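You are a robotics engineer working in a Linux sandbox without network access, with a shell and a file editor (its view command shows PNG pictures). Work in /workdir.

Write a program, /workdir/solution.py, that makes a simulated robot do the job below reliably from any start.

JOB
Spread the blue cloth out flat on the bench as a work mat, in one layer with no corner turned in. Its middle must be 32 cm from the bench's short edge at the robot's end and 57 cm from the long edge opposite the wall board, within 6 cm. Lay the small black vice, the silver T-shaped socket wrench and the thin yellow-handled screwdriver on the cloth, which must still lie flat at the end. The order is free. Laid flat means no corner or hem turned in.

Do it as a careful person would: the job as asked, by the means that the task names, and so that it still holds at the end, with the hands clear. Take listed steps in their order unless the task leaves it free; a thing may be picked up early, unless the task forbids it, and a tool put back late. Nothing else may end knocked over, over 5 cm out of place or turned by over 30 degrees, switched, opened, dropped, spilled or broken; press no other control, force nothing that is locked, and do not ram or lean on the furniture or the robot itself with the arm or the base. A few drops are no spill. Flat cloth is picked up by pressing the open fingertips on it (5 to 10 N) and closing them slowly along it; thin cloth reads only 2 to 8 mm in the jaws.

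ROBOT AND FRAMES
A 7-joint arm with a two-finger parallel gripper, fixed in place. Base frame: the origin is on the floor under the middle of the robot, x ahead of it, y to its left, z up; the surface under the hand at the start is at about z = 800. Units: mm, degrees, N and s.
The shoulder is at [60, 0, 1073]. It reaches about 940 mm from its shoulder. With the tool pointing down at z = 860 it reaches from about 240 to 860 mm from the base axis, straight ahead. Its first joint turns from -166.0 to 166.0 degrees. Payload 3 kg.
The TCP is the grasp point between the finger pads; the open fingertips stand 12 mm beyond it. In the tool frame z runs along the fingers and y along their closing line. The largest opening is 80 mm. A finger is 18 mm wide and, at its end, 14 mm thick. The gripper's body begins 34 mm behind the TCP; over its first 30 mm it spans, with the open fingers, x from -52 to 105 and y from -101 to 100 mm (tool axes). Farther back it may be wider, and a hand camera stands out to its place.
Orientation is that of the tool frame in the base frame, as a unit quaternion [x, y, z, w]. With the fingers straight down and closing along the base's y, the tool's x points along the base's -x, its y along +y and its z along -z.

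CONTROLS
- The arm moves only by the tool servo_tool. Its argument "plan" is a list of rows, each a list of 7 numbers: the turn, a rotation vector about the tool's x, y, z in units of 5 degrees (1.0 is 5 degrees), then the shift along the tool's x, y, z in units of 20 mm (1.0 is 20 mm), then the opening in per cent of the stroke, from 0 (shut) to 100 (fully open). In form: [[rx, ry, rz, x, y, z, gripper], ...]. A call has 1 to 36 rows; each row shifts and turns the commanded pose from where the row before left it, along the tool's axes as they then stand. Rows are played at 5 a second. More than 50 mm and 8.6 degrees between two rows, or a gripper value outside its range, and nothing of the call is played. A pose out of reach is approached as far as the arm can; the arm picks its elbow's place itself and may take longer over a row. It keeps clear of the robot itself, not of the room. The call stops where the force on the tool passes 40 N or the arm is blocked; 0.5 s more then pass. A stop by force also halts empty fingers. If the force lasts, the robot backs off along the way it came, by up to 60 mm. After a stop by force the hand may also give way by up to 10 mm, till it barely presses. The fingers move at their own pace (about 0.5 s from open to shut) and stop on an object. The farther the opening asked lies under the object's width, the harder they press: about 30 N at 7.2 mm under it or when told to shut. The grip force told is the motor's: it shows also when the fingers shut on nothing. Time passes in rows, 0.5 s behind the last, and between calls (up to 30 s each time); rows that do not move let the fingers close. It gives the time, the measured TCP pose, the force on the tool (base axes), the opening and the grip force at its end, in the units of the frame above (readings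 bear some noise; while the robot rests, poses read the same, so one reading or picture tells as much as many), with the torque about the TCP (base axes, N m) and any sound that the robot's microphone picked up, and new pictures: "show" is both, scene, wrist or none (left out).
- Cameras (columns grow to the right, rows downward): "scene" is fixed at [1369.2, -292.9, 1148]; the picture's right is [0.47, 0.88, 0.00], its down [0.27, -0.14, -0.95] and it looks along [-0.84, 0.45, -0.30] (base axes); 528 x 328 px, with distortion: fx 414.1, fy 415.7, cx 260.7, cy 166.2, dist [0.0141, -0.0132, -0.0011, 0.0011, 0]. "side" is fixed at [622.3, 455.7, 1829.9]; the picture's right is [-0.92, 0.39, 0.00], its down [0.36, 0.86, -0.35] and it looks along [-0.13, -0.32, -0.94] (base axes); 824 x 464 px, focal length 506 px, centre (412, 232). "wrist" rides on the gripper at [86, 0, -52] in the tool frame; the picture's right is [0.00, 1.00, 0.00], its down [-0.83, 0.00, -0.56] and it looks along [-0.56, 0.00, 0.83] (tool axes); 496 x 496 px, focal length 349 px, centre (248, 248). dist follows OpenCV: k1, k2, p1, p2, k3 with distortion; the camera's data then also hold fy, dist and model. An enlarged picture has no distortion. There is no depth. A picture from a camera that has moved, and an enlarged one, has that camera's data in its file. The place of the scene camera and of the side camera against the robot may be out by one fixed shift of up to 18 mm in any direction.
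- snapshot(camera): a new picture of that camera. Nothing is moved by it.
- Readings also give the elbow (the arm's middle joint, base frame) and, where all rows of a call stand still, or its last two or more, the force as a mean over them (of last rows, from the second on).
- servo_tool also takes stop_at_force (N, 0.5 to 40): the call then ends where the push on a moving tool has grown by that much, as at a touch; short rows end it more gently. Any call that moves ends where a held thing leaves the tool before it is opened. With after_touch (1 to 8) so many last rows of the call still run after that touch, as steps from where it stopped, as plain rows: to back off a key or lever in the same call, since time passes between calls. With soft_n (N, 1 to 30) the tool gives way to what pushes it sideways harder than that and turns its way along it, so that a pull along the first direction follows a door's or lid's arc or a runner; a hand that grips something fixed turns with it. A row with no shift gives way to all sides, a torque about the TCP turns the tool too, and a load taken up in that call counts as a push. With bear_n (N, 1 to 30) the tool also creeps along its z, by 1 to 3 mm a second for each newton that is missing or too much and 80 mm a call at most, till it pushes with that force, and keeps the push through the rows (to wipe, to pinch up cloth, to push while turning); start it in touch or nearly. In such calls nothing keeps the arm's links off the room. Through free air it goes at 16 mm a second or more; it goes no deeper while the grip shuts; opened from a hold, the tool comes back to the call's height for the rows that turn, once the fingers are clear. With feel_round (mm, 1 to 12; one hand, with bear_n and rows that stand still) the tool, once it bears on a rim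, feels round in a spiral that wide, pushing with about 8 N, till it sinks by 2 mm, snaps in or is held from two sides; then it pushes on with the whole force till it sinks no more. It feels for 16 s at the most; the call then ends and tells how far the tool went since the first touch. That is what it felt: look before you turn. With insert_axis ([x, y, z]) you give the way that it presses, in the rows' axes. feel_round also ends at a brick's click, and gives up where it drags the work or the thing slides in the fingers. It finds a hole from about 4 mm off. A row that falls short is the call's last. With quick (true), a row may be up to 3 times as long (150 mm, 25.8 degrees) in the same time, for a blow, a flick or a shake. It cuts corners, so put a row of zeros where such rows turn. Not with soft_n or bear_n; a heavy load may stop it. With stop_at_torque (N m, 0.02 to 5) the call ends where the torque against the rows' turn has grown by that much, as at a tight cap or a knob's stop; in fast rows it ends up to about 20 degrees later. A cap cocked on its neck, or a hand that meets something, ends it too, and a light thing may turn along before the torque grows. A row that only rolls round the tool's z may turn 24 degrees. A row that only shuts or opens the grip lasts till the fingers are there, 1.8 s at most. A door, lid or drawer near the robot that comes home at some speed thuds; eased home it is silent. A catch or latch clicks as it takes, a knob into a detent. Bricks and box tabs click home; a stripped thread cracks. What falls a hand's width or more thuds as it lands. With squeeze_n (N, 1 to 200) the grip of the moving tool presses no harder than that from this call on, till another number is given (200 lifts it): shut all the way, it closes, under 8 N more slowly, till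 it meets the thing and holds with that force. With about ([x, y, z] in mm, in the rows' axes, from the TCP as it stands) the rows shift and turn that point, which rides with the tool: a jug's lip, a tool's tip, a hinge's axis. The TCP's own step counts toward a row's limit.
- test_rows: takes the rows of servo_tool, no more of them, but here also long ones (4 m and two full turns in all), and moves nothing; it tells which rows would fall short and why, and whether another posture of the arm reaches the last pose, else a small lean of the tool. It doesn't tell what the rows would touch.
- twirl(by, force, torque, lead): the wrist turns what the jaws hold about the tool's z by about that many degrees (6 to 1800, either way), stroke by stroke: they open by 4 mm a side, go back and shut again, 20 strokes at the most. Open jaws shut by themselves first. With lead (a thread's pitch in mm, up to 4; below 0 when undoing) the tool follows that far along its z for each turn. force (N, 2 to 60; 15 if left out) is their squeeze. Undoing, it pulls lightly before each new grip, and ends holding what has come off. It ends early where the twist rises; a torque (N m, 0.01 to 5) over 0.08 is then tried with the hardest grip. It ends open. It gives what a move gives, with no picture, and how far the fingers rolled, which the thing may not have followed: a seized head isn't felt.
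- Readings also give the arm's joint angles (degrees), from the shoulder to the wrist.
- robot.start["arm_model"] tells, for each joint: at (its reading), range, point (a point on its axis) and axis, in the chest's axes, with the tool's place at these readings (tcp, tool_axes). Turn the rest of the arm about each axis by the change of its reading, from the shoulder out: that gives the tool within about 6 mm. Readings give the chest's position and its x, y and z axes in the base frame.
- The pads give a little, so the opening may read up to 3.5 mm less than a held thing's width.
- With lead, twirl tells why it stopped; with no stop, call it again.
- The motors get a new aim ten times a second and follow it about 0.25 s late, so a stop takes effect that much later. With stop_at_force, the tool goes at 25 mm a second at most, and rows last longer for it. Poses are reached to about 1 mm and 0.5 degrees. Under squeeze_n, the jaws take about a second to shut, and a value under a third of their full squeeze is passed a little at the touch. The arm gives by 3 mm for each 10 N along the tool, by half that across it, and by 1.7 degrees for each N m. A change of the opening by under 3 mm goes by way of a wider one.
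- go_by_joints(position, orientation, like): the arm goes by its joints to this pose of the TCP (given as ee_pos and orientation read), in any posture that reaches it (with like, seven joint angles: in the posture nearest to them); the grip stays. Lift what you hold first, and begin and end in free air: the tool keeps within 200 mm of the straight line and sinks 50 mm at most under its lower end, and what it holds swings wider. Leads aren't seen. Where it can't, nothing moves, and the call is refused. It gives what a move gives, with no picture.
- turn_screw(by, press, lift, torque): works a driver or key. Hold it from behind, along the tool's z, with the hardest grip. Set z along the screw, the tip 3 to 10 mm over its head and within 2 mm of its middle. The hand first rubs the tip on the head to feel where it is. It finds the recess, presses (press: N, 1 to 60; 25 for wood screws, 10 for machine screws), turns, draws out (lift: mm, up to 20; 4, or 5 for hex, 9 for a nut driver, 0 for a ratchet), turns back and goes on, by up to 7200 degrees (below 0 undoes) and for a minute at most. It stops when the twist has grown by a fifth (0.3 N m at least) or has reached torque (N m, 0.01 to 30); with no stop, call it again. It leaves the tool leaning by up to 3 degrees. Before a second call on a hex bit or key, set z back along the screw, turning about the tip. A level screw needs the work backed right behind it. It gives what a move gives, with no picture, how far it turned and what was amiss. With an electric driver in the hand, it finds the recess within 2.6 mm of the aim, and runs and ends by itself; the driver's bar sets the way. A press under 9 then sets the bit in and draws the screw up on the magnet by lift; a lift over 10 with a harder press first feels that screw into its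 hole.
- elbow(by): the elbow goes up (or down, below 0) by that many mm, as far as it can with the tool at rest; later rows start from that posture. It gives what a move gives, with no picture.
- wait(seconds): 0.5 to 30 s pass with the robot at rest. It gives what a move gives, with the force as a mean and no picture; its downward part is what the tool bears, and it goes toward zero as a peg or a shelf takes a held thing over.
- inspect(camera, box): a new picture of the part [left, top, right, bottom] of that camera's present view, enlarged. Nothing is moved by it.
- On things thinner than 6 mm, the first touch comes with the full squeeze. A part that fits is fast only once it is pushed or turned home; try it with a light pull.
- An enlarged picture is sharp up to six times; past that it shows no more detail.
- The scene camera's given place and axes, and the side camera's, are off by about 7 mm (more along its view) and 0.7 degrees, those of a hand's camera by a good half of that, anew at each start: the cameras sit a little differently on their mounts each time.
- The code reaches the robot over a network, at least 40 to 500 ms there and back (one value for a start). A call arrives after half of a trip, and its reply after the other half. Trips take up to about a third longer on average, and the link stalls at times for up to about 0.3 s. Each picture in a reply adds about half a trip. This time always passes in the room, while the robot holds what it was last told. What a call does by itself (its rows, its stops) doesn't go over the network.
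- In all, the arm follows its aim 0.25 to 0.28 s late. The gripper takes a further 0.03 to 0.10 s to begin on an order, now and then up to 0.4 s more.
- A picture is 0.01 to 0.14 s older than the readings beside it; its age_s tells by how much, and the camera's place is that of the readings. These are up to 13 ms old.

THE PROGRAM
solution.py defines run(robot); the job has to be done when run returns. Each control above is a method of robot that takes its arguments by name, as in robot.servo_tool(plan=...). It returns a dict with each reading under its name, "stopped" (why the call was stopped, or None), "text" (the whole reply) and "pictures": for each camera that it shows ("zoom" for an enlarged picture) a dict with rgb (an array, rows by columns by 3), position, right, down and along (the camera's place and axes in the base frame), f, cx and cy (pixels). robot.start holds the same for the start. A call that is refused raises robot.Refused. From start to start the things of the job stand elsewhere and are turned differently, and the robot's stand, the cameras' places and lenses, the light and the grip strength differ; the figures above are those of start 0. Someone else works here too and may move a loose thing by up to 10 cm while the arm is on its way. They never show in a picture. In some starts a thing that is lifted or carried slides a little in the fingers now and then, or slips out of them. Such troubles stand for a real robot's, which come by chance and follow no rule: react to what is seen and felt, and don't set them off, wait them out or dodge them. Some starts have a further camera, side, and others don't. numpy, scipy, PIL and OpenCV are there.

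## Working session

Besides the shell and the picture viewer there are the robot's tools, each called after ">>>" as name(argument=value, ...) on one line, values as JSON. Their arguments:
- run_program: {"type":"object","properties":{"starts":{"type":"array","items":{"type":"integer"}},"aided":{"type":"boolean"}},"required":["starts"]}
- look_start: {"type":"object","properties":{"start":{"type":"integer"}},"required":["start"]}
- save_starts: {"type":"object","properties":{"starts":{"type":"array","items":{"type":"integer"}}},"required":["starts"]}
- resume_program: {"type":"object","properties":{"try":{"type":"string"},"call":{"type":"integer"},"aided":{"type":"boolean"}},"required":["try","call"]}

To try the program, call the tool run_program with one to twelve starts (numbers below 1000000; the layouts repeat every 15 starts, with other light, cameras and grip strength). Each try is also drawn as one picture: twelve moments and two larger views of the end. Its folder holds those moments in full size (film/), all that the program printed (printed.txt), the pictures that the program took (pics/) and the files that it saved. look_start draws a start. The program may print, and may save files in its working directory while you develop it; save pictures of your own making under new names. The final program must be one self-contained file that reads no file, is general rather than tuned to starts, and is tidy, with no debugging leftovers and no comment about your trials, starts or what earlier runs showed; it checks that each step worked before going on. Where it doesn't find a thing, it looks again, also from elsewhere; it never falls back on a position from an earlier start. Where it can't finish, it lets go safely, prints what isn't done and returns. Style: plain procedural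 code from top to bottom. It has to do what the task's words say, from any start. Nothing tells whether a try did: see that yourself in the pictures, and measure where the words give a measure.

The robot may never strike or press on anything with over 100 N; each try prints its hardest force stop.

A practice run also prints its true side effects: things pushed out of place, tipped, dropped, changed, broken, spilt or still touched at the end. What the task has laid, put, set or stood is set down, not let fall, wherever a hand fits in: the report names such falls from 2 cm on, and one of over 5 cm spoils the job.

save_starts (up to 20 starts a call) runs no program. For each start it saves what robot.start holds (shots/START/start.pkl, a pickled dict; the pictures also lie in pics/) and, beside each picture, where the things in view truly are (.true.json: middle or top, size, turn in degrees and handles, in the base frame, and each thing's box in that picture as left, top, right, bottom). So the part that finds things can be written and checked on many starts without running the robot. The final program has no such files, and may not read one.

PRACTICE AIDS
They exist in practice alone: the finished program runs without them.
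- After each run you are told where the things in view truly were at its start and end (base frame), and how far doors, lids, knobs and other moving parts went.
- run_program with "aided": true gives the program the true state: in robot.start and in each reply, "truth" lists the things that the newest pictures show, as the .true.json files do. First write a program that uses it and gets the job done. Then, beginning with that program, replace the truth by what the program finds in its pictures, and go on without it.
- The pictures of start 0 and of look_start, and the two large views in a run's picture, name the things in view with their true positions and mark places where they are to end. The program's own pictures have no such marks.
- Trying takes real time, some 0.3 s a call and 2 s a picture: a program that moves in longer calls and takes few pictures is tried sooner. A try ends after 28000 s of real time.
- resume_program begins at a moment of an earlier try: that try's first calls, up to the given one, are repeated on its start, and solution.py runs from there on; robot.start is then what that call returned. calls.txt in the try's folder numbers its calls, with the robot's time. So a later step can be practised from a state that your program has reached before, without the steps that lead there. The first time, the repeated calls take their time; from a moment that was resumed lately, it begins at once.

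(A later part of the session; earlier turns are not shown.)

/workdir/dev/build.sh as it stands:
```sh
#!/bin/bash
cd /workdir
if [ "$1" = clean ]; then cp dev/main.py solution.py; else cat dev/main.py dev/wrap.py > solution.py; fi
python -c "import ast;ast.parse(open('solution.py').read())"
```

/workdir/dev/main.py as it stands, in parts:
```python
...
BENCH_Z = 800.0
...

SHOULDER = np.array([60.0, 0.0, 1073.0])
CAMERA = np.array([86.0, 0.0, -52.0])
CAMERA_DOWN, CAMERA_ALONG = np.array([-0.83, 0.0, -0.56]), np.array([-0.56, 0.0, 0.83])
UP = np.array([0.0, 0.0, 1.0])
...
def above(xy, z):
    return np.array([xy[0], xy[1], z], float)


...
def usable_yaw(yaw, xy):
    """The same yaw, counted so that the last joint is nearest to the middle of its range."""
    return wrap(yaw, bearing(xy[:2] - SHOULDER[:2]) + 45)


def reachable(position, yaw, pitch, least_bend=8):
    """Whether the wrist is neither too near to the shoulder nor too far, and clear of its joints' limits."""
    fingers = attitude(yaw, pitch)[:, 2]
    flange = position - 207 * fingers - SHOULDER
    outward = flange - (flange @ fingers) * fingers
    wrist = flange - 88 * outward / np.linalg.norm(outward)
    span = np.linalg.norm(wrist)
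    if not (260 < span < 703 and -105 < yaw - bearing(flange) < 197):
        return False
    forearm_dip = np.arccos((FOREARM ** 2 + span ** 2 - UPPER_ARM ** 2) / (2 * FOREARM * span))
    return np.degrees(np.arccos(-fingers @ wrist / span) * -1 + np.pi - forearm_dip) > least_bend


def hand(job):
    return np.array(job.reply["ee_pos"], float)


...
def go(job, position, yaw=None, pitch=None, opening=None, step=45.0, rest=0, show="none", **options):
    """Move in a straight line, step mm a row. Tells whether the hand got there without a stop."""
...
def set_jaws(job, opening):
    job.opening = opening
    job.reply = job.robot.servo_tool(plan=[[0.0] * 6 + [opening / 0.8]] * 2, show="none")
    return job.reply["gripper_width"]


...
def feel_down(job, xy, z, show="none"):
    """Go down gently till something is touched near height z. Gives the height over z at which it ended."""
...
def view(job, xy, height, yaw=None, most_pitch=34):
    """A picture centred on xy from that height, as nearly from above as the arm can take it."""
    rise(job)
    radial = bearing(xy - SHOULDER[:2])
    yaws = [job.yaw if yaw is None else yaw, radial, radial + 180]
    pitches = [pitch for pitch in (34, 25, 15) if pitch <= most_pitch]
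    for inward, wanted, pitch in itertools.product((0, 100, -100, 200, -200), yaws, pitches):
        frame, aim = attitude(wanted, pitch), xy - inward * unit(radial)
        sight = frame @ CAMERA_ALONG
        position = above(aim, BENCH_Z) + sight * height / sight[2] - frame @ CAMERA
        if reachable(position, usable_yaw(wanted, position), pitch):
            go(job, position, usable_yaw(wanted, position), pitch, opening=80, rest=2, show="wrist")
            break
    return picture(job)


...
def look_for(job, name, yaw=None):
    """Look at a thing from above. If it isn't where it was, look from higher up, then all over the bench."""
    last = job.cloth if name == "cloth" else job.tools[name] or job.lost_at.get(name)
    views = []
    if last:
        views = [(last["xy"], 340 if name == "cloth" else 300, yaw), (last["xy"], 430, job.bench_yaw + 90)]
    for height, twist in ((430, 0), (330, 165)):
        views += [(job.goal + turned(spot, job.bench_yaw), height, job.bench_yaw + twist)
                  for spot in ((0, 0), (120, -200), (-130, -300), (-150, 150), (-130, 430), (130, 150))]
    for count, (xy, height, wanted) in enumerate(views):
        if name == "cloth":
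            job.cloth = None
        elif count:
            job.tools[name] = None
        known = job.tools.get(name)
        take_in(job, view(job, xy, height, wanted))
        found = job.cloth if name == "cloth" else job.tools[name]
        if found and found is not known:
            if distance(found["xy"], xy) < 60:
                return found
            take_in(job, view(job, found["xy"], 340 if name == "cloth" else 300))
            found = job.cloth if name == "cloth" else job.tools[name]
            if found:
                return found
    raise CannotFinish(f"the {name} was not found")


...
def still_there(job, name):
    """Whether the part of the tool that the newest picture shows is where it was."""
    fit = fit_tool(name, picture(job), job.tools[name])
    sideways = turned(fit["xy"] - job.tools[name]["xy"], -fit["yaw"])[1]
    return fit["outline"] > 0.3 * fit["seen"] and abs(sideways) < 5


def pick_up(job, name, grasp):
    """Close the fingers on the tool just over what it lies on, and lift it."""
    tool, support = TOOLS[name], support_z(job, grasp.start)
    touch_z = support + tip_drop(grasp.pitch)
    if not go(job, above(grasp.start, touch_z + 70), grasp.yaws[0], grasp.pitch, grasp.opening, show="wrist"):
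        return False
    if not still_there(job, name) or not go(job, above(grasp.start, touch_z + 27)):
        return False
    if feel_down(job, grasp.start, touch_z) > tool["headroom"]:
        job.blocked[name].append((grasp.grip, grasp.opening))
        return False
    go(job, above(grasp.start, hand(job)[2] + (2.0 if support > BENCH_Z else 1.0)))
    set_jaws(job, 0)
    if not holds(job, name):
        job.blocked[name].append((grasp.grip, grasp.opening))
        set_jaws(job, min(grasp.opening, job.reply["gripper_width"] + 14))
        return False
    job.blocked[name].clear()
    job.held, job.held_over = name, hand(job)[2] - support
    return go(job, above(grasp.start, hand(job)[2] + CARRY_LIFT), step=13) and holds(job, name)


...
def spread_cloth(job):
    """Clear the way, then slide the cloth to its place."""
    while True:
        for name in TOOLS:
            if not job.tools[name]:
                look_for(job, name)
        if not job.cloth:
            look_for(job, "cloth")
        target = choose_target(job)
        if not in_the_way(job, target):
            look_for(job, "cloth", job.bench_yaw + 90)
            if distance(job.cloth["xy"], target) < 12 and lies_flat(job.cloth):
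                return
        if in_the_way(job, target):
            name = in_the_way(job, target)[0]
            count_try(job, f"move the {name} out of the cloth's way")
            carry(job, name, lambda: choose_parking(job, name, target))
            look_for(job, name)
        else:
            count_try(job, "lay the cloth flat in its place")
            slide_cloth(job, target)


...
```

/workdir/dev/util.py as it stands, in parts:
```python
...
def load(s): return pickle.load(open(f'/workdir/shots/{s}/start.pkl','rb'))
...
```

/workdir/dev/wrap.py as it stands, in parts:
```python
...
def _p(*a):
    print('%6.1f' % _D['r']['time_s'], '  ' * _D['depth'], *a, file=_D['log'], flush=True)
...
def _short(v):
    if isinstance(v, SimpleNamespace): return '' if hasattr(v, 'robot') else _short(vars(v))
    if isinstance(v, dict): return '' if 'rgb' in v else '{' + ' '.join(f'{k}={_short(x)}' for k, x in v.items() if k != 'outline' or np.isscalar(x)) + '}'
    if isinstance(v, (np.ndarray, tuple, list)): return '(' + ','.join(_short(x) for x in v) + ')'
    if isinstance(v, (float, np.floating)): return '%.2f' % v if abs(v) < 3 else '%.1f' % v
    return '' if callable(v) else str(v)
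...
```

```bash
cd /workdir/dev && grep -n "range" ../start0/*.json 2>/dev/null | head -3; python - <<'EOF'
import pickle
d=pickle.load(open('/workdir/shots/0/start.pkl','rb'))
print([j['range'] for j in d['arm_model']['joints']] if 'joints' in d['arm_model'] else d['arm_model'])
s=open('main.py').read()
def rep(a,b,n=1):
    global s
    assert s.count(a)==n,(a,s.count(a))
    s=s.replace(a,b)
rep('''def reachable(position, yaw, pitch, least_bend=8):
    """Whether the wrist is neither too near to the shoulder nor too far, and clear of its joints' limits."""''',
'''def reachable(position, yaw, pitch, least_bend=0):
    """Whether the wrist is neither too near to the shoulder nor too far, within its roll and bent enough."""''')
rep('''    return np.degrees(np.arccos(-fingers @ wrist / span) * -1 + np.pi - forearm_dip) > least_bend
''','''    return np.degrees(np.arccos(fingers @ wrist / span) - forearm_dip) - 12 > least_bend
''')
rep('''SHOULDER = np.array([60.0, 0.0, 1073.0])
''','''SHOULDER = np.array([60.0, 0.0, 1073.0])
UPPER_ARM, FOREARM = 327.0, 393.0
''')
rep('''        if reachable(position, usable_yaw(wanted, position), pitch):''','''        if reachable(position, usable_yaw(wanted, position), pitch, least_bend=25):''')
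rep('''    if not go(job, above(grasp.start, touch_z + 70), grasp.yaws[0], grasp.pitch, grasp.opening, show="wrist"):
        return False
    if not still_there(job, name) or not go(job, above(grasp.start, touch_z + 27)):
        return False
    if feel_down(job, grasp.start, touch_z) > tool["headroom"]:
        job.blocked[name].append((grasp.grip, grasp.opening))
        return False
    go(job, above(grasp.start, hand(job)[2] + (2.0 if support > BENCH_Z else 1.0)))
    set_jaws(job, 0)
''','''    if not (go(job, above(grasp.start, touch_z + 70), grasp.yaws[0], grasp.pitch, grasp.opening)
            and go(job, above(grasp.start, touch_z + 27), show="wrist")):
        return False
    still_there(job, name)
    if feel_down(job, grasp.start, touch_z) > tool["headroom"]:
        job.blocked[name].append((grasp.grip, grasp.opening))
        return False
    go(job, above(grasp.start, hand(job)[2] + (2.0 if support > BENCH_Z else 1.0)), show="wrist")
    if not still_there(job, name):
        return False
    set_jaws(job, 0)
''')
rep('''    return fit["outline"] > 0.3 * fit["seen"] and abs(sideways) < 5''','''    _p(_short(fit), sideways)
    return fit["outline"] > 0.3''')
rep('340 if name == "cloth" else 300','370 if name == "cloth" else 300',2)
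rep('''        look_for(job, "cloth")


def run''','''        look_for(job, "cloth", job.bench_yaw)


def run''')
open('main.py','w').write(s)
import main,numpy as np
# compare the bend estimate with readings
for p,y,pi in (((526.2,299,813.7),135,0),((225.1,404.5,1116.7),61,25),((621.6,448.6,1010.2),231,34),((395.9,418.7,1051.2),225,34)):
    print([b for b in range(-30,130) if main.reachable(np.array(p),y,pi,b)][-1:])
EOF
./build.sh
```

```text
{'at': [41.81, -20.51, 0.46, 134.35, 0.18, 66.16, 42.17], 'range': [[-164.0, 164.0], [-99.0, 99.0], [-164.0, 164.0], [6.0, 174.0], [-164.0, 164.0], [-33.0, 179.0], [-209.0, 119.0]], 'point': [[60.0, 0.0, 0.0], [60.0, 0.0, 0.0], [-22.5, -73.8, 296.0], [34.6, -21.8, 324.9], [319.4, 236.6, 245.1], [319.4, 236.6, 245.1], [384.7, 295.7, 138.1]], 'axis': [[0.0, 0.0, 1.0], [-0.6667, 0.7453, 0.0], [-0.2612, -0.2336, 0.9366], [-0.6723, 0.7403, -0.0028], [0.6779, 0.6141, -0.4042], [-0.6714, 0.7411, 0.0], [0.0, 0.0, -1.0]], 'slides': [False, False, False, False, False, False, False], 'tcp': [384.7, 295.7, 38.1], 'tool_axes': [[-1.0, 0.0, 0.0], [-0.0001, 1.0, 0.0], [0.0, 0.0, -1.0]]}
[28]
[94]
[14]
[9]
```

>>> run_program(starts=[8,9,10,11], aided=true)

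```text
start 8: the program ran to its end; ended at 210 s after 73 calls; force stops 0; side effects: none; picture: runs/007_start8/film.png
truly, at the start (base frame, mm): microfibre cloth middle [-7.0, 668.0, 803.0]; bench left side top [417.0, 488.0, 800.0], turned 45.0 degrees; stump vice middle [493.0, 374.0, 808.0], turned 91.0 degrees; combination wrench middle [625.0, 505.0, 807.0], turned 51.0 degrees; tuning screwdriver middle [699.0, 461.0, 803.0], turned 40.0 degrees; packing leaflet middle [403.0, 219.0, 800.0]; thick round file middle [590.0, 287.0, 803.0], turned 48.0 degrees; stump vice thumb screw middle [458.0, 421.0, 808.0], turned to -0.0 degrees (shut -3600.0, open 0.0)
truly, at the end (base frame, mm): microfibre cloth middle [386.0, 479.0, 803.0]; bench left side top [417.0, 488.0, 800.0], turned 45.0 degrees; stump vice middle [373.0, 533.0, 812.0], turned 46.0 degrees; combination wrench middle [422.0, 439.0, 811.0], turned 45.0 degrees; tuning screwdriver middle [387.0, 467.0, 808.0], turned 33.0 degrees; stump vice spindle middle [366.0, 575.0, 812.0], slid to -0.0 (shut 0.0, open 12.0); stump vice thumb screw middle [381.0, 591.0, 812.0], turned to -0.0 degrees (shut -3600.0, open 0.0); thick round file middle [590.0, 287.0, 803.0], turned 48.0 degrees; packing leaflet middle [403.0, 219.0, 800.0]
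truly, parts that move: stump vice thumb screw turns from -3600 (shut) to 0 (open) degrees: -0 at the start, -0 to -0 on the way, -0 at the end; stump vice spindle slides from 0 (shut) to 12 (open) mm: 0 at the start, 0 to 0 on the way, -0 at the end; fore nut far clip slides from 0 (shut) to 4 (open) mm: -0 at the start, -0 to -0 on the way, -0 at the end
Done: the cloth lies flat, 33 mm from its place, with the three tools on it.
tries {"move the vice out of the cloth's way": 1, 'lay the cloth flat in its place': 1, 'lay the vice on the cloth': 2, 'lay the wrench on the cloth': 1, 'lay the screwdriver on the cloth': 1} t 209.7

start 9: the program ran to its end; ended at 225 s after 74 calls; force stops 0; side effects: none; picture: runs/007_start9/film.png
truly, at the start (base frame, mm): microfibre cloth middle [-7.0, 597.0, 803.0]; bench left side top [417.0, 417.0, 800.0], turned 45.0 degrees; stump vice middle [421.0, 399.0, 808.0], turned 85.0 degrees; combination wrench middle [625.0, 434.0, 807.0], turned 51.0 degrees; tuning screwdriver middle [699.0, 390.0, 803.0], turned 40.0 degrees; stump vice spindle middle [389.0, 427.0, 808.0], slid to 0.0 (shut 0.0, open 12.0); stump vice thumb screw middle [391.0, 448.0, 808.0], turned to -0.0 degrees (shut -3600.0, open 0.0)
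truly, at the end (base frame, mm): microfibre cloth middle [391.0, 408.0, 803.0]; bench left side top [417.0, 417.0, 800.0], turned 45.0 degrees; stump vice middle [382.0, 465.0, 812.0], turned 45.0 degrees; combination wrench middle [431.0, 368.0, 811.0], turned 45.0 degrees; tuning screwdriver middle [396.0, 395.0, 808.0], turned 33.0 degrees; stump vice spindle middle [376.0, 507.0, 812.0], slid to -0.0 (shut 0.0, open 12.0); stump vice thumb screw middle [392.0, 522.0, 812.0], turned to 0.0 degrees (shut -3600.0, open 0.0); thick round file middle [590.0, 216.0, 803.0], turned 48.0 degrees; packing leaflet middle [403.0, 148.0, 800.0]
truly, parts that move: stump vice spindle slides from 0 (shut) to 12 (open) mm: 0 at the start, 0 to 0 on the way, -0 at the end; stump vice thumb screw turns from -3600 (shut) to 0 (open) degrees: -0 at the start, -0 to -0 on the way, 0 at the end
Done: the cloth lies flat, 27 mm from its place, with the three tools on it.
tries {"move the vice out of the cloth's way": 2, 'lay the cloth flat in its place': 1, 'lay the vice on the cloth': 1, 'lay the wrench on the cloth': 1, 'lay the screwdriver on the cloth': 1} t 224.4

start 10: the program ran to its end; ended at 312 s after 110 calls; force stops 0; side effects: none; picture: runs/007_start10/film.png
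truly, at the start (base frame, mm): microfibre cloth middle [-7.0, 597.0, 803.0]; bench left side top [417.0, 417.0, 800.0], turned 45.0 degrees; stump vice middle [462.0, 255.0, 808.0], turned -10.0 degrees; combination wrench middle [625.0, 434.0, 807.0], turned 51.0 degrees; tuning screwdriver middle [699.0, 390.0, 803.0], turned 40.0 degrees; packing leaflet middle [403.0, 148.0, 800.0]; stump vice spindle middle [492.0, 285.0, 808.0], slid to 0.0 (shut 0.0, open 12.0); stump vice thumb screw middle [514.0, 281.0, 808.0], turned to -0.0 degrees (shut -3600.0, open 0.0)
truly, at the end (base frame, mm): microfibre cloth middle [390.0, 413.0, 803.0]; bench left side top [417.0, 417.0, 800.0], turned 45.0 degrees; stump vice middle [377.0, 469.0, 812.0], turned 40.0 degrees; combination wrench middle [428.0, 372.0, 811.0], turned 47.0 degrees; tuning screwdriver middle [394.0, 401.0, 808.0], turned 33.0 degrees; stump vice spindle middle [374.0, 511.0, 812.0], slid to -0.0 (shut 0.0, open 12.0); stump vice thumb screw middle [391.0, 525.0, 812.0], turned to 0.0 degrees (shut -3600.0, open 0.0); thick round file middle [594.0, 216.0, 803.0], turned 48.0 degrees; packing leaflet middle [403.0, 148.0, 800.0]
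truly, parts that move: stump vice spindle slides from 0 (shut) to 12 (open) mm: 0 at the start, 0 to 0 on the way, -0 at the end; stump vice thumb screw turns from -3600 (shut) to 0 (open) degrees: -0 at the start, -0 to -0 on the way, 0 at the end; fore nut far clip slides from 0 (shut) to 4 (open) mm: -0 at the start, -0 to -0 on the way, -0 at the end
Done: the cloth lies flat, 29 mm from its place, with the three tools on it.
tries {'lay the cloth flat in its place': 1, 'lay the vice on the cloth': 1, 'lay the wrench on the cloth': 1, 'lay the screwdriver on the cloth': 9} t 311.5

start 11: the program ran to its end; ended at 259 s after 72 calls; force stops 0; side effects: none; picture: runs/007_start11/film.png
truly, at the start (base frame, mm): microfibre cloth middle [63.0, 597.0, 803.0]; bench left side top [488.0, 417.0, 800.0], turned 45.0 degrees; stump vice middle [619.0, 295.0, 808.0], turned 11.0 degrees; combination wrench middle [696.0, 434.0, 807.0], turned 51.0 degrees; tuning screwdriver middle [770.0, 390.0, 803.0], turned 40.0 degrees; packing leaflet middle [474.0, 148.0, 800.0]; thick round file middle [660.0, 216.0, 803.0], turned 48.0 degrees; stump vice spindle middle [637.0, 333.0, 808.0], slid to 0.0 (shut 0.0, open 12.0)
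truly, at the end (base frame, mm): microfibre cloth middle [464.0, 409.0, 803.0]; bench left side top [488.0, 417.0, 800.0], turned 45.0 degrees; stump vice middle [457.0, 466.0, 812.0], turned 41.0 degrees; combination wrench middle [500.0, 368.0, 811.0], turned 44.0 degrees; tuning screwdriver middle [838.0, 333.0, 803.0], turned 40.0 degrees; stump vice spindle middle [453.0, 508.0, 812.0], slid to 0.0 (shut 0.0, open 12.0); stump vice thumb screw middle [470.0, 522.0, 812.0], turned to 0.0 degrees (shut -3600.0, open 0.0); thick round file middle [660.0, 216.0, 803.0], turned 48.0 degrees; packing leaflet middle [474.0, 148.0, 800.0]
truly, parts that move: stump vice spindle slides from 0 (shut) to 12 (open) mm: 0 at the start, 0 to 0 on the way, 0 at the end; stump vice thumb screw turns from -3600 (shut) to 0 (open) degrees: -0 at the start, -0 to -0 on the way, 0 at the end; fore nut far clip slides from 0 (shut) to 4 (open) mm: -0 at the start, -0 to -0 on the way, -0 at the end
Not finished: could not lay the screwdriver on the cloth; the screwdriver is not on the cloth.
tries {'lay the cloth flat in its place': 1, 'lay the vice on the cloth': 1, 'lay the wrench on the cloth': 1, 'lay the screwdriver on the cloth': 10} t 258.8
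```

```bash
cd /workdir/runs; for s in 11 10; do echo == $s; awk '/lay the screwdriver/{f=1} f' 007_start$s/log.txt | grep -vE "= (cloth|vice|wrench)|choose_slot|> choose_grasp|take_in|next_tool" | cut -c1-200 | head -75; done
```

```text
== 11
 128.6  > count_try  lay the screwdriver on the cloth
 128.6  > carry  screwdriver 
 128.6    < choose_grasp {cost=-59.6 start=(743.2,367.8) end=(434.3,375.1) yaws=(39.4,32.5) pitch=0 grip=-35 opening=28}
 128.6    > look_for  screwdriver 39.4
 135.1      . servo_tool 23  [764.2, 385.4, 1017.3] F [-0.3, -0.1, -0.4] w 79.7 J [-8, 51, 53, 77, -52, 48, -155]  
 135.1         pic 20
 135.1         = screwdriver {xy=(770.2,389.4) yaw=39.4 side=1 seen=1.00 outline=0.89 paint=0.99 weakest=0.86} ERR 1/1 
 135.1    < look_for {xy=(770.2,389.4) yaw=39.4 side=1 seen=1.00 outline=0.89 paint=0.99 weakest=0.86}
 135.1    < choose_grasp {cost=-59.4 start=(743.2,367.2) end=(434.3,375.1) yaws=(219.4,212.5) pitch=0 grip=-35 opening=28}
 135.1    > pick_up  screwdriver {cost=-59.4 start=(743.2,367.2) end=(434.3,375.1) yaws=(219.4,212.5) pitch=0 grip=-35 opening=28}
 137.4      . servo_tool 4  [742.1, 367.4, 882.7] F [1.0, 0.0, 1.1] w 28.1 J [2, 66, 49, 59, -46, 72, -175]  
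 138.4      . servo_tool 1  [744.0, 367.8, 840.3] F [-0.1, -0.5, -0.4] w 28.1 J [3, 70, 49, 57, -49, 70, -174]  
 138.4         CHANGED tuning screwdriver [770.0, 390.0, 803.0] 40.0 -> [827.0, 343.0, 803.0] 39.0 22
 138.4         pic 21
 138.4      > still_there  screwdriver
 138.4        {xy=(774.2,386.4) yaw=41.0 side=1 seen=0.68 outline=0.01 paint=-0.00 weakest=-0.00} -4.888364856630345
 138.4      < still_there False
 138.4      > feel_down  (743.2,367.2) 812.0
 141.8        . servo_tool 15 {'stop_at_force': 2.5} [742.4, 366.3, 812.4] F [-0.6, 0.2, 1.0] w 28.1 J [3, 72, 47, 58, -49, 68, -174] stopped in row 13: the force on the tool changed by as much as was
 141.8           CHANGED tuning screwdriver [827.0, 343.0, 803.0] 39.0 -> [838.0, 333.0, 803.0] 40.0 23
 141.8      < feel_down 0.40
 142.7      . servo_tool 1  [743.2, 367.4, 813.2] F [-0.4, 0.2, -0.1] w 28.1 J [3, 72, 48, 58, -49, 67, -174]  
 142.7         pic 22
 142.7      > still_there  screwdriver
 142.7        {xy=(763.4,394.2) yaw=33.8 side=1 seen=0.56 outline=0.01 paint=0.00 weakest=-0.00} 7.7715356379188325
 142.7      < still_there False
 142.7    < pick_up False
 144.1    . servo_tool 3  [742.4, 366.9, 874.4] F [-0.7, -0.3, -0.3] w 28.1 J [2, 67, 49, 59, -47, 72, -174]  
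 144.1  > look_for  cloth 45.0
 149.8    . servo_tool 25  [493.0, 438.1, 1079.8] F [-0.1, -0.5, 0.5] w 80.1 J [29, 44, 29, 55, -15, 120, 9]  
 149.8       pic 23
 149.8       = screwdriver {xy=(770.2,389.4) yaw=39.4 side=1 seen=1.00 outline=0.89 paint=0.99 weakest=0.86} ERR 88/1 
 149.8  < look_for {xy=(464.7,407.8) yaw=44.4 share=1.00}
 149.8  > count_try  lay the screwdriver on the cloth
 149.8  > carry  screwdriver 
 149.8    < choose_grasp {cost=-59.6 start=(743.2,367.2) end=(440.6,379.2) yaws=(39.4,32.4) pitch=0 grip=-35 opening=28}
 149.8    > look_for  screwdriver 39.4
 155.9      . servo_tool 23  [764.2, 384.1, 1016.9] F [0.5, 0.0, -0.1] w 80.1 J [-7, 50, 52, 78, -50, 47, -156]  
 155.9         pic 24
 155.9         = screwdriver {xy=(838.2,333.1) yaw=40.0 side=1 seen=1.00 outline=0.88 paint=0.98 weakest=0.86} ERR 0/0 
 158.8      . servo_tool 4  [830.4, 330.6, 1018.0] F [-0.6, 1.4, -0.1] w 80.1 J [-6, 58, 51, 63, -47, 52, -167]  
 158.8         pic 25
 158.8         = screwdriver {xy=(838.8,332.7) yaw=39.6 side=1 seen=1.00 outline=0.89 paint=0.98 weakest=0.87} ERR 1/0 
 158.8    < look_for {xy=(838.8,332.7) yaw=39.6 side=1 seen=1.00 outline=0.89 paint=0.98 weakest=0.87}
 158.8    < choose_grasp {cost=-37.1 start=(800.3,300.8) end=(427.9,371.2) yaws=(39.6,32.4) pitch=-5 grip=-50 opening=28}
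 158.8    > pick_up  screwdriver {cost=-37.1 start=(800.3,300.8) end=(427.9,371.2) yaws=(39.6,32.4) pitch=-5 grip=-50 opening=28}
 162.3      . servo_tool 22  [815.3, 314.0, 957.7] F [0.0, 0.6, 0.2] w 27.9 J [17, 72, 32, 25, -42, 84, -104]  ['out of reach, approached as far as the arm can: row 10 (row 10: the arm is stretched; s
 162.3    < pick_up False
 162.3  > look_for  cloth 45.0
 166.0    . servo_tool 14  [495.2, 436.7, 1080.4] F [0.1, 0.8, 0.3] w 79.7 J [25, 46, 38, 54, -20, 121, 11]  
 166.0       pic 26
 166.0       = screwdriver {xy=(838.8,332.7) yaw=39.6 side=1 seen=1.00 outline=0.89 paint=0.98 weakest=0.87} ERR 1/0 
 166.0  < look_for {xy=(464.3,407.7) yaw=44.5 share=0.99}
 166.0  > count_try  lay the screwdriver on the cloth
 166.0  > carry  screwdriver 
 166.0    < choose_grasp {cost=-42.6 start=(800.3,300.8) end=(425.6,369.0) yaws=(39.6,32.5) pitch=-5 grip=-50 opening=28}
 166.0    > look_for  screwdriver 39.6
 172.3      . servo_tool 22  [830.7, 329.8, 1014.3] F [0.5, -0.6, 0.2] w 79.7 J [-8, 60, 56, 63, -56, 54, -158]  
 172.3         pic 27
 172.3         = screwdriver {xy=(838.4,332.7) yaw=39.6 side=1 seen=1.00 outline=0.89 paint=0.98 weakest=0.87} ERR 1/0 
 172.3    < look_for {xy=(838.4,332.7) yaw=39.6 side=1 seen=1.00 outline=0.89 paint=0.98 weakest=0.87}
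 172.3    < choose_grasp {cost=-37.3 start=(799.9,300.8) end=(425.6,369.0) yaws=(39.6,32.5) pitch=-5 grip=-50 opening=28}
 172.3    > pick_up  screwdriver {cost=-37.3 start=(799.9,300.8) end=(425.6,369.0) yaws=(39.6,32.5) pitch=-5 grip=-50 opening=28}
 175.9      . servo_tool 21  [817.4, 318.2, 964.3] F [0.4, -0.1, -0.8] w 27.7 J [16, 72, 38, 26, -49, 84, -106]  ['out of reach, approached as far as the arm can: row 9 (row 9: the arm is stretched; s
 175.9    < pick_up False
 175.9  > look_for  cloth 45.0
 179.7    . servo_tool 15  [492.9, 434.5, 1077.9] F [-0.1, -0.3, 0.7] w 79.8 J [25, 44, 35, 57, -18, 119, 10]  
 179.7       pic 28
 179.7       = screwdriver {xy=(838.4,332.7) yaw=39.6 side=1 seen=1.00 outline=0.89 paint=0.98 weakest=0.87} ERR 1/0 
 179.7  < look_for {xy=(464.4,407.9) yaw=44.4 share=0.99}
 179.7  > count_try  lay the screwdriver on the cloth
 179.7  > carry  screwdriver 
 179.7    < choose_grasp {cost=-42.6 start=(799.9,300.8) end=(427.7,371.3) yaws=(39.6,32.4) pitch=-5 grip=-50 opening=28}
 179.7    > look_for  screwdriver 39.6
 186.0      . servo_tool 22  [831.4, 329.7, 1015.1] F [-0.5, -0.5, 0.5] w 79.8 J [-6, 58, 52, 63, -52, 53, -160]  
== 10
 140.6  > count_try  lay the screwdriver on the cloth
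 140.6  > carry  screwdriver 
 140.6    < choose_grasp {cost=-59.6 start=(672.2,367.5) end=(364.7,382.4) yaws=(39.4,33.9) pitch=0 grip=-35 opening=28}
 140.6    > look_for  screwdriver 39.4
 147.1      . servo_tool 23  [691.0, 384.0, 1016.9] F [-0.6, 0.4, 0.7] w 79.9 J [5, 29, 30, 99, -24, 32, -165]  
 147.1         pic 20
 147.1         = screwdriver {xy=(699.8,389.3) yaw=39.4 side=1 seen=1.00 outline=0.87 paint=0.98 weakest=0.87} ERR 1/1 
 147.1    < look_for {xy=(699.8,389.3) yaw=39.4 side=1 seen=1.00 outline=0.87 paint=0.98 weakest=0.87}
 147.1    < choose_grasp {cost=-59.5 start=(672.8,367.1) end=(364.7,382.4) yaws=(219.4,213.9) pitch=0 grip=-35 opening=28}
 147.1    > pick_up  screwdriver {cost=-59.5 start=(672.8,367.1) end=(364.7,382.4) yaws=(219.4,213.9) pitch=0 grip=-35 opening=28}
 149.7      . servo_tool 4  [673.0, 368.4, 882.3] F [-0.4, 0.8, 0.9] w 27.7 J [9, 46, 29, 85, -25, 56, -175]  
 150.8      . servo_tool 1  [672.8, 366.8, 838.5] F [-0.8, -0.7, -0.6] w 27.7 J [9, 50, 28, 85, -26, 52, -175]  
 150.8         CHANGED tuning screwdriver [699.0, 390.0, 803.0] 40.0 -> [655.0, 310.0, 803.0] 40.0 22
 150.8         pic 21
 150.8      > still_there  screwdriver
 150.8        {xy=(693.0,392.5) yaw=35.6 side=1 seen=0.62 outline=-0.00 paint=-0.00 weakest=-0.04} 6.560358632420021
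 150.8      < still_there False
 150.8      > feel_down  (672.8,367.1) 812.0
 154.4        . servo_tool 14 {'stop_at_force': 2.5} [672.6, 365.9, 812.4] F [-0.5, -0.7, 2.0] w 27.7 J [10, 52, 26, 84, -28, 50, -174] stopped in row 12: the force on the tool changed by as much as w
 154.4      < feel_down 0.40
 155.4      . servo_tool 1  [673.1, 367.3, 813.3] F [0.5, 0.3, 1.0] w 27.7 J [10, 52, 27, 84, -27, 50, -174]  
 155.4         pic 22
 155.4      > still_there  screwdriver
 155.4        {xy=(704.4,382.5) yaw=46.2 side=1 seen=0.60 outline=0.05 paint=-0.00 weakest=0.03} -8.026670631571257
 155.4      < still_there False
 155.4    < pick_up False
 157.2    . servo_tool 3  [673.1, 367.0, 875.4] F [-0.2, 0.5, -0.5] w 27.7 J [8, 46, 29, 85, -25, 55, -175]  
 157.2  > look_for  cloth 45.0
 163.0    . servo_tool 25  [420.3, 442.6, 1079.9] F [0.1, 0.4, -0.8] w 79.9 J [42, 28, 10, 76, 0, 110, 8]  
 163.0       pic 23
 163.0       = screwdriver {xy=(699.8,389.3) yaw=39.4 side=1 seen=1.00 outline=0.87 paint=0.98 weakest=0.87} ERR 92/1 
 163.0  < look_for {xy=(390.3,411.8) yaw=-44.2 share=0.99}
 163.0  > count_try  lay the screwdriver on the cloth
 163.0  > carry  screwdriver 
 163.0    < choose_grasp {cost=-59.6 start=(672.8,367.1) end=(364.9,382.6) yaws=(39.4,33.8) pitch=0 grip=-35 opening=28}
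 163.0    > look_for  screwdriver 39.4
 169.3      . servo_tool 23  [693.3, 383.6, 1016.9] F [0.6, 0.3, 0.0] w 79.9 J [5, 29, 30, 99, -24, 32, -165]  
 169.3         pic 24
 169.3         = screwdriver {xy=(654.5,308.4) yaw=39.6 side=-1 seen=1.00 outline=0.87 paint=0.97 weakest=0.87} ERR 1/0 
 172.1      . servo_tool 4  [682.8, 327.4, 1027.9] F [-0.1, 0.4, -0.9] w 79.9 J [-1, 25, 32, 99, -18, 45, -173]  
 172.1         pic 25
 172.1         = screwdriver {xy=(655.1,308.4) yaw=39.6 side=1 seen=1.00 outline=0.87 paint=0.95 weakest=0.86} ERR 1/0 
 172.1    < look_for {xy=(655.1,308.4) yaw=39.6 side=1 seen=1.00 outline=0.87 paint=0.95 weakest=0.86}
 172.1    < choose_grasp {cost=-59.5 start=(628.1,286.1) end=(364.9,382.6) yaws=(219.6,213.8) pitch=0 grip=-35 opening=28}
 172.1    > pick_up  screwdriver {cost=-59.5 start=(628.1,286.1) end=(364.9,382.6) yaws=(219.6,213.8) pitch=0 grip=-35 opening=28}
 174.5      . servo_tool 4  [627.8, 284.1, 881.7] F [0.2, 0.9, 0.5] w 27.7 J [-2, 33, 31, 107, -22, 46, -179]  
 175.6      . servo_tool 1  [628.7, 286.4, 839.0] F [0.7, 1.0, -0.1] w 27.7 J [0, 37, 28, 106, -26, 42, -176]  
 175.6         pic 26
 175.6      > still_there  screwdriver
 175.6        {xy=(653.1,307.0) yaw=39.6 side=1 seen=0.85 outline=0.85 paint=0.99 weakest=0.83} 0.19612943961129226
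 175.6      < still_there True
 175.6      > feel_down  (628.1,286.1) 812.0
 179.0        . servo_tool 15 {'stop_at_force': 2.5} [628.9, 286.8, 817.2] F [-1.0, 0.3, -0.2] w 27.7 J [1, 40, 27, 106, -27, 40, -176] stopped in row 12: the force on the tool changed by as much as w
 180.3        . servo_tool 6 {'stop_at_force': 2.5} [628.9, 286.7, 817.2] F [-0.6, -0.8, -0.5] w 27.7 J [1, 40, 27, 106, -27, 40, -176] stopped in row 2: the force on the tool changed by as much as wa
 180.3      < feel_down 5.2
 180.3    < pick_up False
 181.8    . servo_tool 3  [628.5, 286.1, 875.4] F [-0.5, -0.7, -0.4] w 27.7 J [-2, 34, 31, 107, -23, 46, -178]  
 181.8  > look_for  cloth 45.0
 187.7    . servo_tool 25  [420.9, 442.9, 1077.7] F [1.0, -0.3, -1.0] w 79.5 J [38, 29, 16, 76, -3, 110, 9]  
 187.7       pic 27
 187.7       = screwdriver {xy=(655.1,308.4) yaw=39.6 side=1 seen=1.00 outline=0.87 paint=0.95 weakest=0.86} ERR 1/0 
 187.7  < look_for {xy=(390.1,411.9) yaw=-44.2 share=0.99}
 187.7  > count_try  lay the screwdriver on the cloth
 187.7  > carry  screwdriver 
 187.7    < choose_grasp {cost=-53.6 start=(638.1,294.4) end=(375.5,389.9) yaws=(39.6,33.8) pitch=0 grip=-22 opening=28}
 187.7    > look_for  screwdriver 39.6
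 190.9      . servo_tool 8  [629.0, 286.2, 1027.4] F [0.6, 0.1, 0.2] w 79.5 J [21, 27, 8, 85, -6, 83, -9]  
 190.9         pic 28
 190.9         = screwdriver {xy=(654.5,308.8) yaw=39.2 side=1 seen=1.00 outline=0.88 paint=0.99 weakest=0.88} ERR 1/1 
 190.9    < look_for {xy=(654.5,308.8) yaw=39.2 side=1 seen=1.00 outline=0.88 paint=0.99 weakest=0.88}
 190.9    < choose_grasp {cost=-53.8 start=(637.4,294.9) end=(375.5,389.9) yaws=(39.2,33.8) pitch=0 grip=-22 opening=28}
 190.9    > pick_up  screwdriver {cost=-53.8 start=(637.4,294.9) end=(375.5,389.9) yaws=(39.2,33.8) pitch=0 grip=-22 opening=28}
 193.3      . servo_tool 4  [636.8, 295.5, 883.5] F [-0.4, 0.9, 1.3] w 27.8 J [20, 30, 8, 105, -6, 45, -8]  
 194.5      . servo_tool 1  [637.2, 296.0, 838.4] F [1.4, 0.3, 1.1] w 27.8 J [20, 35, 8, 104, -7, 41, -8]  
 194.5         pic 29
```

```bash
cd /workdir/runs; for s in 8 9 10 11; do echo == $s; grep -E -A1 "> still_there|^ *[0-9.]+ +> count_try" 007_start$s/log.txt | grep -vE "^--|> carry|> slide" | cut -c1-190 | paste - - | sed 's/  */ /g' | cut -c1-220; done
```

```text
== 8
 23.4 > count_try move the vice out of the cloth's way	 58.9 > still_there vice
 58.9 {xy=(494.8,374.0) yaw=180.6 side=1 seen=0.88 outline=0.58 paint=0.00 weakest=0.45} 0.01466049776274341	 63.4 > still_there vice
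 63.4 {xy=(497.8,374.0) yaw=180.6 side=1 seen=0.83 outline=0.54 paint=0.00 weakest=0.41} 0.0460758501114798	 81.0 > count_try lay the cloth flat in its place
 98.3 > count_try lay the vice on the cloth	 104.2 > still_there vice
 104.2 {xy=(520.3,357.2) yaw=137.3 side=1 seen=0.85 outline=0.05 paint=0.00 weakest=0.02} -6.622672679796574	 112.2 > count_try lay the vice on the cloth
 119.9 > still_there vice	 119.9 {xy=(483.5,294.5) yaw=119.8 side=1 seen=0.87 outline=0.56 paint=0.00 weakest=0.40} 0.4732886500337339
 124.3 > still_there vice	 124.3 {xy=(483.9,293.5) yaw=119.8 side=1 seen=0.77 outline=0.53 paint=0.00 weakest=0.40} 0.6231564297137374
 144.9 > count_try lay the wrench on the cloth	 155.2 > still_there wrench
 155.2 {xy=(621.0,510.0) yaw=49.8 side=1 seen=0.60 outline=0.83 paint=0.91 weakest=0.54} -0.3399392762701111	 159.7 > still_there wrench
 159.7 {xy=(623.4,512.0) yaw=49.8 side=1 seen=0.52 outline=0.87 paint=0.76 weakest=0.91} -0.8821343695453336	 177.6 > count_try lay the screwdriver on the cloth
 187.4 > still_there screwdriver	 187.4 {xy=(700.7,461.7) yaw=39.4 side=-1 seen=0.83 outline=0.87 paint=0.99 weakest=0.83} 0.08280183617705322
 192.0 > still_there screwdriver	 192.0 {xy=(700.5,461.1) yaw=39.4 side=1 seen=0.83 outline=0.84 paint=0.96 weakest=0.80} -0.2538922052808926
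== 9
 24.9 > count_try move the vice out of the cloth's way	 60.0 > still_there vice
 60.0 {xy=(424.3,398.6) yaw=168.2 side=1 seen=0.83 outline=0.17 paint=0.00 weakest=0.16} -0.53168973478866	 70.8 > count_try move the vice out of the cloth's way
 77.7 > still_there vice	 77.7 {xy=(437.3,332.1) yaw=159.2 side=1 seen=0.85 outline=0.56 paint=0.00 weakest=0.47} -0.14931851897864457
 82.8 > still_there vice	 82.8 {xy=(437.3,332.3) yaw=159.0 side=1 seen=0.75 outline=0.52 paint=0.00 weakest=0.42} -0.34330372849174096
 102.8 > count_try lay the cloth flat in its place	 121.7 > count_try lay the vice on the cloth
 129.3 > still_there vice	 129.3 {xy=(498.7,258.3) yaw=135.6 side=1 seen=0.85 outline=0.60 paint=0.00 weakest=0.52} 0.4419631046660589
 134.5 > still_there vice	 134.5 {xy=(498.3,258.9) yaw=135.6 side=1 seen=0.77 outline=0.50 paint=0.00 weakest=0.35} 0.29373341642092066
 153.5 > count_try lay the wrench on the cloth	 161.5 > still_there wrench
 161.5 {xy=(621.5,438.4) yaw=51.0 side=1 seen=1.00 outline=0.77 paint=0.88 weakest=0.36} -0.3108583845827707	 166.5 > still_there wrench
 166.5 {xy=(619.1,436.8) yaw=50.6 side=1 seen=0.73 outline=0.75 paint=0.87 weakest=0.53} 0.5298983258710595	 183.7 > count_try lay the screwdriver on the cloth
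 194.4 > still_there screwdriver	 194.4 {xy=(700.5,390.3) yaw=39.6 side=1 seen=0.80 outline=0.86 paint=0.99 weakest=0.83} 0.3880588489265608
 199.5 > still_there screwdriver	 199.5 {xy=(700.1,389.9) yaw=39.6 side=1 seen=0.80 outline=0.83 paint=0.98 weakest=0.78} 0.3348231477157241
== 10
 57.9 > count_try lay the cloth flat in its place	 76.2 > count_try lay the vice on the cloth
 83.1 > still_there vice	 83.1 {xy=(461.6,252.8) yaw=80.8 side=1 seen=0.86 outline=0.56 paint=0.00 weakest=0.41} 0.667373889689318
 87.8 > still_there vice	 87.8 {xy=(461.0,250.8) yaw=80.4 side=1 seen=0.77 outline=0.51 paint=0.00 weakest=0.41} 0.9105186724484208
 108.8 > count_try lay the wrench on the cloth	 116.3 > still_there wrench
 116.3 {xy=(620.8,439.6) yaw=51.4 side=1 seen=1.00 outline=0.75 paint=0.86 weakest=0.46} 0.0	 121.2 > still_there wrench
 121.2 {xy=(619.2,438.0) yaw=50.4 side=1 seen=0.72 outline=0.73 paint=0.87 weakest=0.51} 0.21294280484336214	 140.6 > count_try lay the screwdriver on the cloth
 150.8 > still_there screwdriver	 150.8 {xy=(693.0,392.5) yaw=35.6 side=1 seen=0.62 outline=-0.00 paint=-0.00 weakest=-0.04} 6.560358632420021
 155.4 > still_there screwdriver	 155.4 {xy=(704.4,382.5) yaw=46.2 side=1 seen=0.60 outline=0.05 paint=-0.00 weakest=0.03} -8.026670631571257
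 163.0 > count_try lay the screwdriver on the cloth	 175.6 > still_there screwdriver
 175.6 {xy=(653.1,307.0) yaw=39.6 side=1 seen=0.85 outline=0.85 paint=0.99 weakest=0.83} 0.19612943961129226	 187.7 > count_try lay the screwdriver on the cloth
 194.5 > still_there screwdriver	 194.5 {xy=(654.1,308.8) yaw=39.6 side=1 seen=1.00 outline=0.82 paint=0.97 weakest=0.81} 0.2549695958994614
 203.2 > count_try lay the screwdriver on the cloth	 210.7 > still_there screwdriver
 210.7 {xy=(653.1,308.0) yaw=39.2 side=1 seen=1.00 outline=0.82 paint=0.96 weakest=0.81} 0.3220515071831967	 219.7 > count_try lay the screwdriver on the cloth
 226.6 > still_there screwdriver	 226.6 {xy=(653.3,308.2) yaw=39.2 side=-1 seen=0.97 outline=0.84 paint=0.96 weakest=0.83} 0.6034462654570227
 235.5 > count_try lay the screwdriver on the cloth	 242.3 > still_there screwdriver
 242.3 {xy=(652.1,309.4) yaw=41.0 side=1 seen=0.90 outline=0.71 paint=0.95 weakest=0.65} 2.3292512497999747	 251.0 > count_try lay the screwdriver on the cloth
 258.1 > still_there screwdriver	 258.1 {xy=(653.9,308.8) yaw=39.6 side=1 seen=0.97 outline=0.81 paint=0.97 weakest=0.79} 0.38245439384922836
 267.2 > count_try lay the screwdriver on the cloth	 274.9 > still_there screwdriver
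 274.9 {xy=(653.1,308.4) yaw=39.6 side=1 seen=0.86 outline=0.76 paint=0.97 weakest=0.75} 0.8391578844373144	 283.8 > count_try lay the screwdriver on the cloth
 290.8 > still_there screwdriver	 290.8 {xy=(653.3,307.8) yaw=39.6 side=1 seen=0.79 outline=0.81 paint=0.94 weakest=0.72} 0.6108061391433076
 295.5 > still_there screwdriver	 295.5 {xy=(651.5,307.6) yaw=40.2 side=1 seen=0.29 outline=0.64 paint=0.87 weakest=0.61} 1.6308546517180122
== 11
 55.5 > count_try lay the cloth flat in its place	 72.8 > count_try lay the vice on the cloth
 78.5 > still_there vice	 78.5 {xy=(619.5,294.1) yaw=101.4 side=1 seen=0.87 outline=0.64 paint=0.00 weakest=0.55} 0.11859440422748017
 82.6 > still_there vice	 82.6 {xy=(619.5,292.3) yaw=101.8 side=1 seen=0.77 outline=0.53 paint=0.00 weakest=0.42} 0.4907905244202927
 98.3 > count_try lay the wrench on the cloth	 107.4 > still_there wrench
 107.4 {xy=(692.6,439.8) yaw=50.0 side=1 seen=0.54 outline=0.87 paint=0.94 weakest=0.62} -0.4596266658714042	 111.8 > still_there wrench
 111.8 {xy=(693.4,441.2) yaw=50.0 side=1 seen=0.48 outline=0.85 paint=0.82 weakest=0.89} -0.17255956680541118	 128.6 > count_try lay the screwdriver on the cloth
 138.4 > still_there screwdriver	 138.4 {xy=(774.2,386.4) yaw=41.0 side=1 seen=0.68 outline=0.01 paint=-0.00 weakest=-0.00} -4.888364856630345
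 142.7 > still_there screwdriver	 142.7 {xy=(763.4,394.2) yaw=33.8 side=1 seen=0.56 outline=0.01 paint=0.00 weakest=-0.00} 7.7715356379188325
 149.8 > count_try lay the screwdriver on the cloth	 166.0 > count_try lay the screwdriver on the cloth
 179.7 > count_try lay the screwdriver on the cloth	 193.1 > count_try lay the screwdriver on the cloth
 205.9 > count_try lay the screwdriver on the cloth	 218.8 > count_try lay the screwdriver on the cloth
 232.2 > count_try lay the screwdriver on the cloth	 245.7 > count_try lay the screwdriver on the cloth
 258.8 > count_try lay the screwdriver on the cloth	
```

```bash
cd /workdir/dev; grep -E "< choose_grasp|< feel_down|< pick_up" ../runs/007_start10/log.txt | tail -36 | cut -c1-150; cat > v1.py <<'EOF'
import sys,pickle
from main import *
D=pickle.load(open('../runs/007_start10/views.pkl','rb'))
ims=[cv2.resize(D[i]['pic']['rgb'],(600,600)) for i in (28,29)]
cv2.imwrite('o.png',np.hstack(ims)[:,:,::-1])
EOF
python v1.py
```

```text
 147.1    < choose_grasp {cost=-59.5 start=(672.8,367.1) end=(364.7,382.4) yaws=(219.4,213.9) pitch=0 grip=-35 opening=28}
 154.4      < feel_down 0.40
 155.4    < pick_up False
 163.0    < choose_grasp {cost=-59.6 start=(672.8,367.1) end=(364.9,382.6) yaws=(39.4,33.8) pitch=0 grip=-35 opening=28}
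 172.1    < choose_grasp {cost=-59.5 start=(628.1,286.1) end=(364.9,382.6) yaws=(219.6,213.8) pitch=0 grip=-35 opening=28}
 180.3      < feel_down 5.2
 180.3    < pick_up False
 187.7    < choose_grasp {cost=-53.6 start=(638.1,294.4) end=(375.5,389.9) yaws=(39.6,33.8) pitch=0 grip=-22 opening=28}
 190.9    < choose_grasp {cost=-53.8 start=(637.4,294.9) end=(375.5,389.9) yaws=(39.2,33.8) pitch=0 grip=-22 opening=28}
 198.9      < feel_down 5.3
 198.9    < pick_up False
 203.2    < choose_grasp {cost=-47.6 start=(615.7,277.2) end=(352.3,374.5) yaws=(39.2,33.8) pitch=0 grip=-50 opening=28}
 206.8    < choose_grasp {cost=-47.8 start=(615.6,276.5) end=(352.3,374.5) yaws=(39.6,33.8) pitch=0 grip=-50 opening=28}
 215.3      < feel_down 5.3
 215.3    < pick_up False
 219.7    < choose_grasp {cost=-41.6 start=(603.2,266.3) end=(338.7,365.3) yaws=(39.6,33.8) pitch=0 grip=-66 opening=28}
 223.3    < choose_grasp {cost=-41.8 start=(603.6,266.3) end=(338.7,365.3) yaws=(39.6,33.8) pitch=0 grip=-66 opening=28}
 231.2      < feel_down 5.2
 231.2    < pick_up False
 235.5    < choose_grasp {cost=-37.6 start=(627.5,286.1) end=(364.9,382.5) yaws=(39.6,33.8) pitch=0 grip=-35 opening=17}
 238.8    < choose_grasp {cost=-37.8 start=(627.5,286.1) end=(364.9,382.5) yaws=(39.6,33.8) pitch=0 grip=-35 opening=17}
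 246.7      < feel_down 5.4
 246.7    < pick_up False
 251.0    < choose_grasp {cost=-31.6 start=(637.5,294.4) end=(375.4,389.8) yaws=(39.6,33.8) pitch=0 grip=-22 opening=17}
 254.2    < choose_grasp {cost=-31.8 start=(637.4,294.9) end=(375.4,389.8) yaws=(39.2,33.8) pitch=0 grip=-22 opening=17}
 262.9      < feel_down 5.4
 262.9    < pick_up False
 267.2    < choose_grasp {cost=-25.6 start=(615.7,277.2) end=(352.0,374.5) yaws=(39.2,33.7) pitch=0 grip=-50 opening=17}
 271.0    < choose_grasp {cost=-25.8 start=(616.4,276.9) end=(352.0,374.5) yaws=(39.6,33.7) pitch=0 grip=-50 opening=17}
 279.5      < feel_down 5.2
 279.5    < pick_up False
 283.8    < choose_grasp {cost=-19.6 start=(627.9,286.5) end=(364.9,382.7) yaws=(39.6,33.8) pitch=0 grip=-35 opening=28}
 287.0    < choose_grasp {cost=-19.8 start=(603.6,265.9) end=(339.1,365.4) yaws=(39.6,33.8) pitch=0 grip=-66 opening=17}
 294.3      < feel_down 0.30
 298.6    < pick_up True
 305.8      < feel_down -0.40
```

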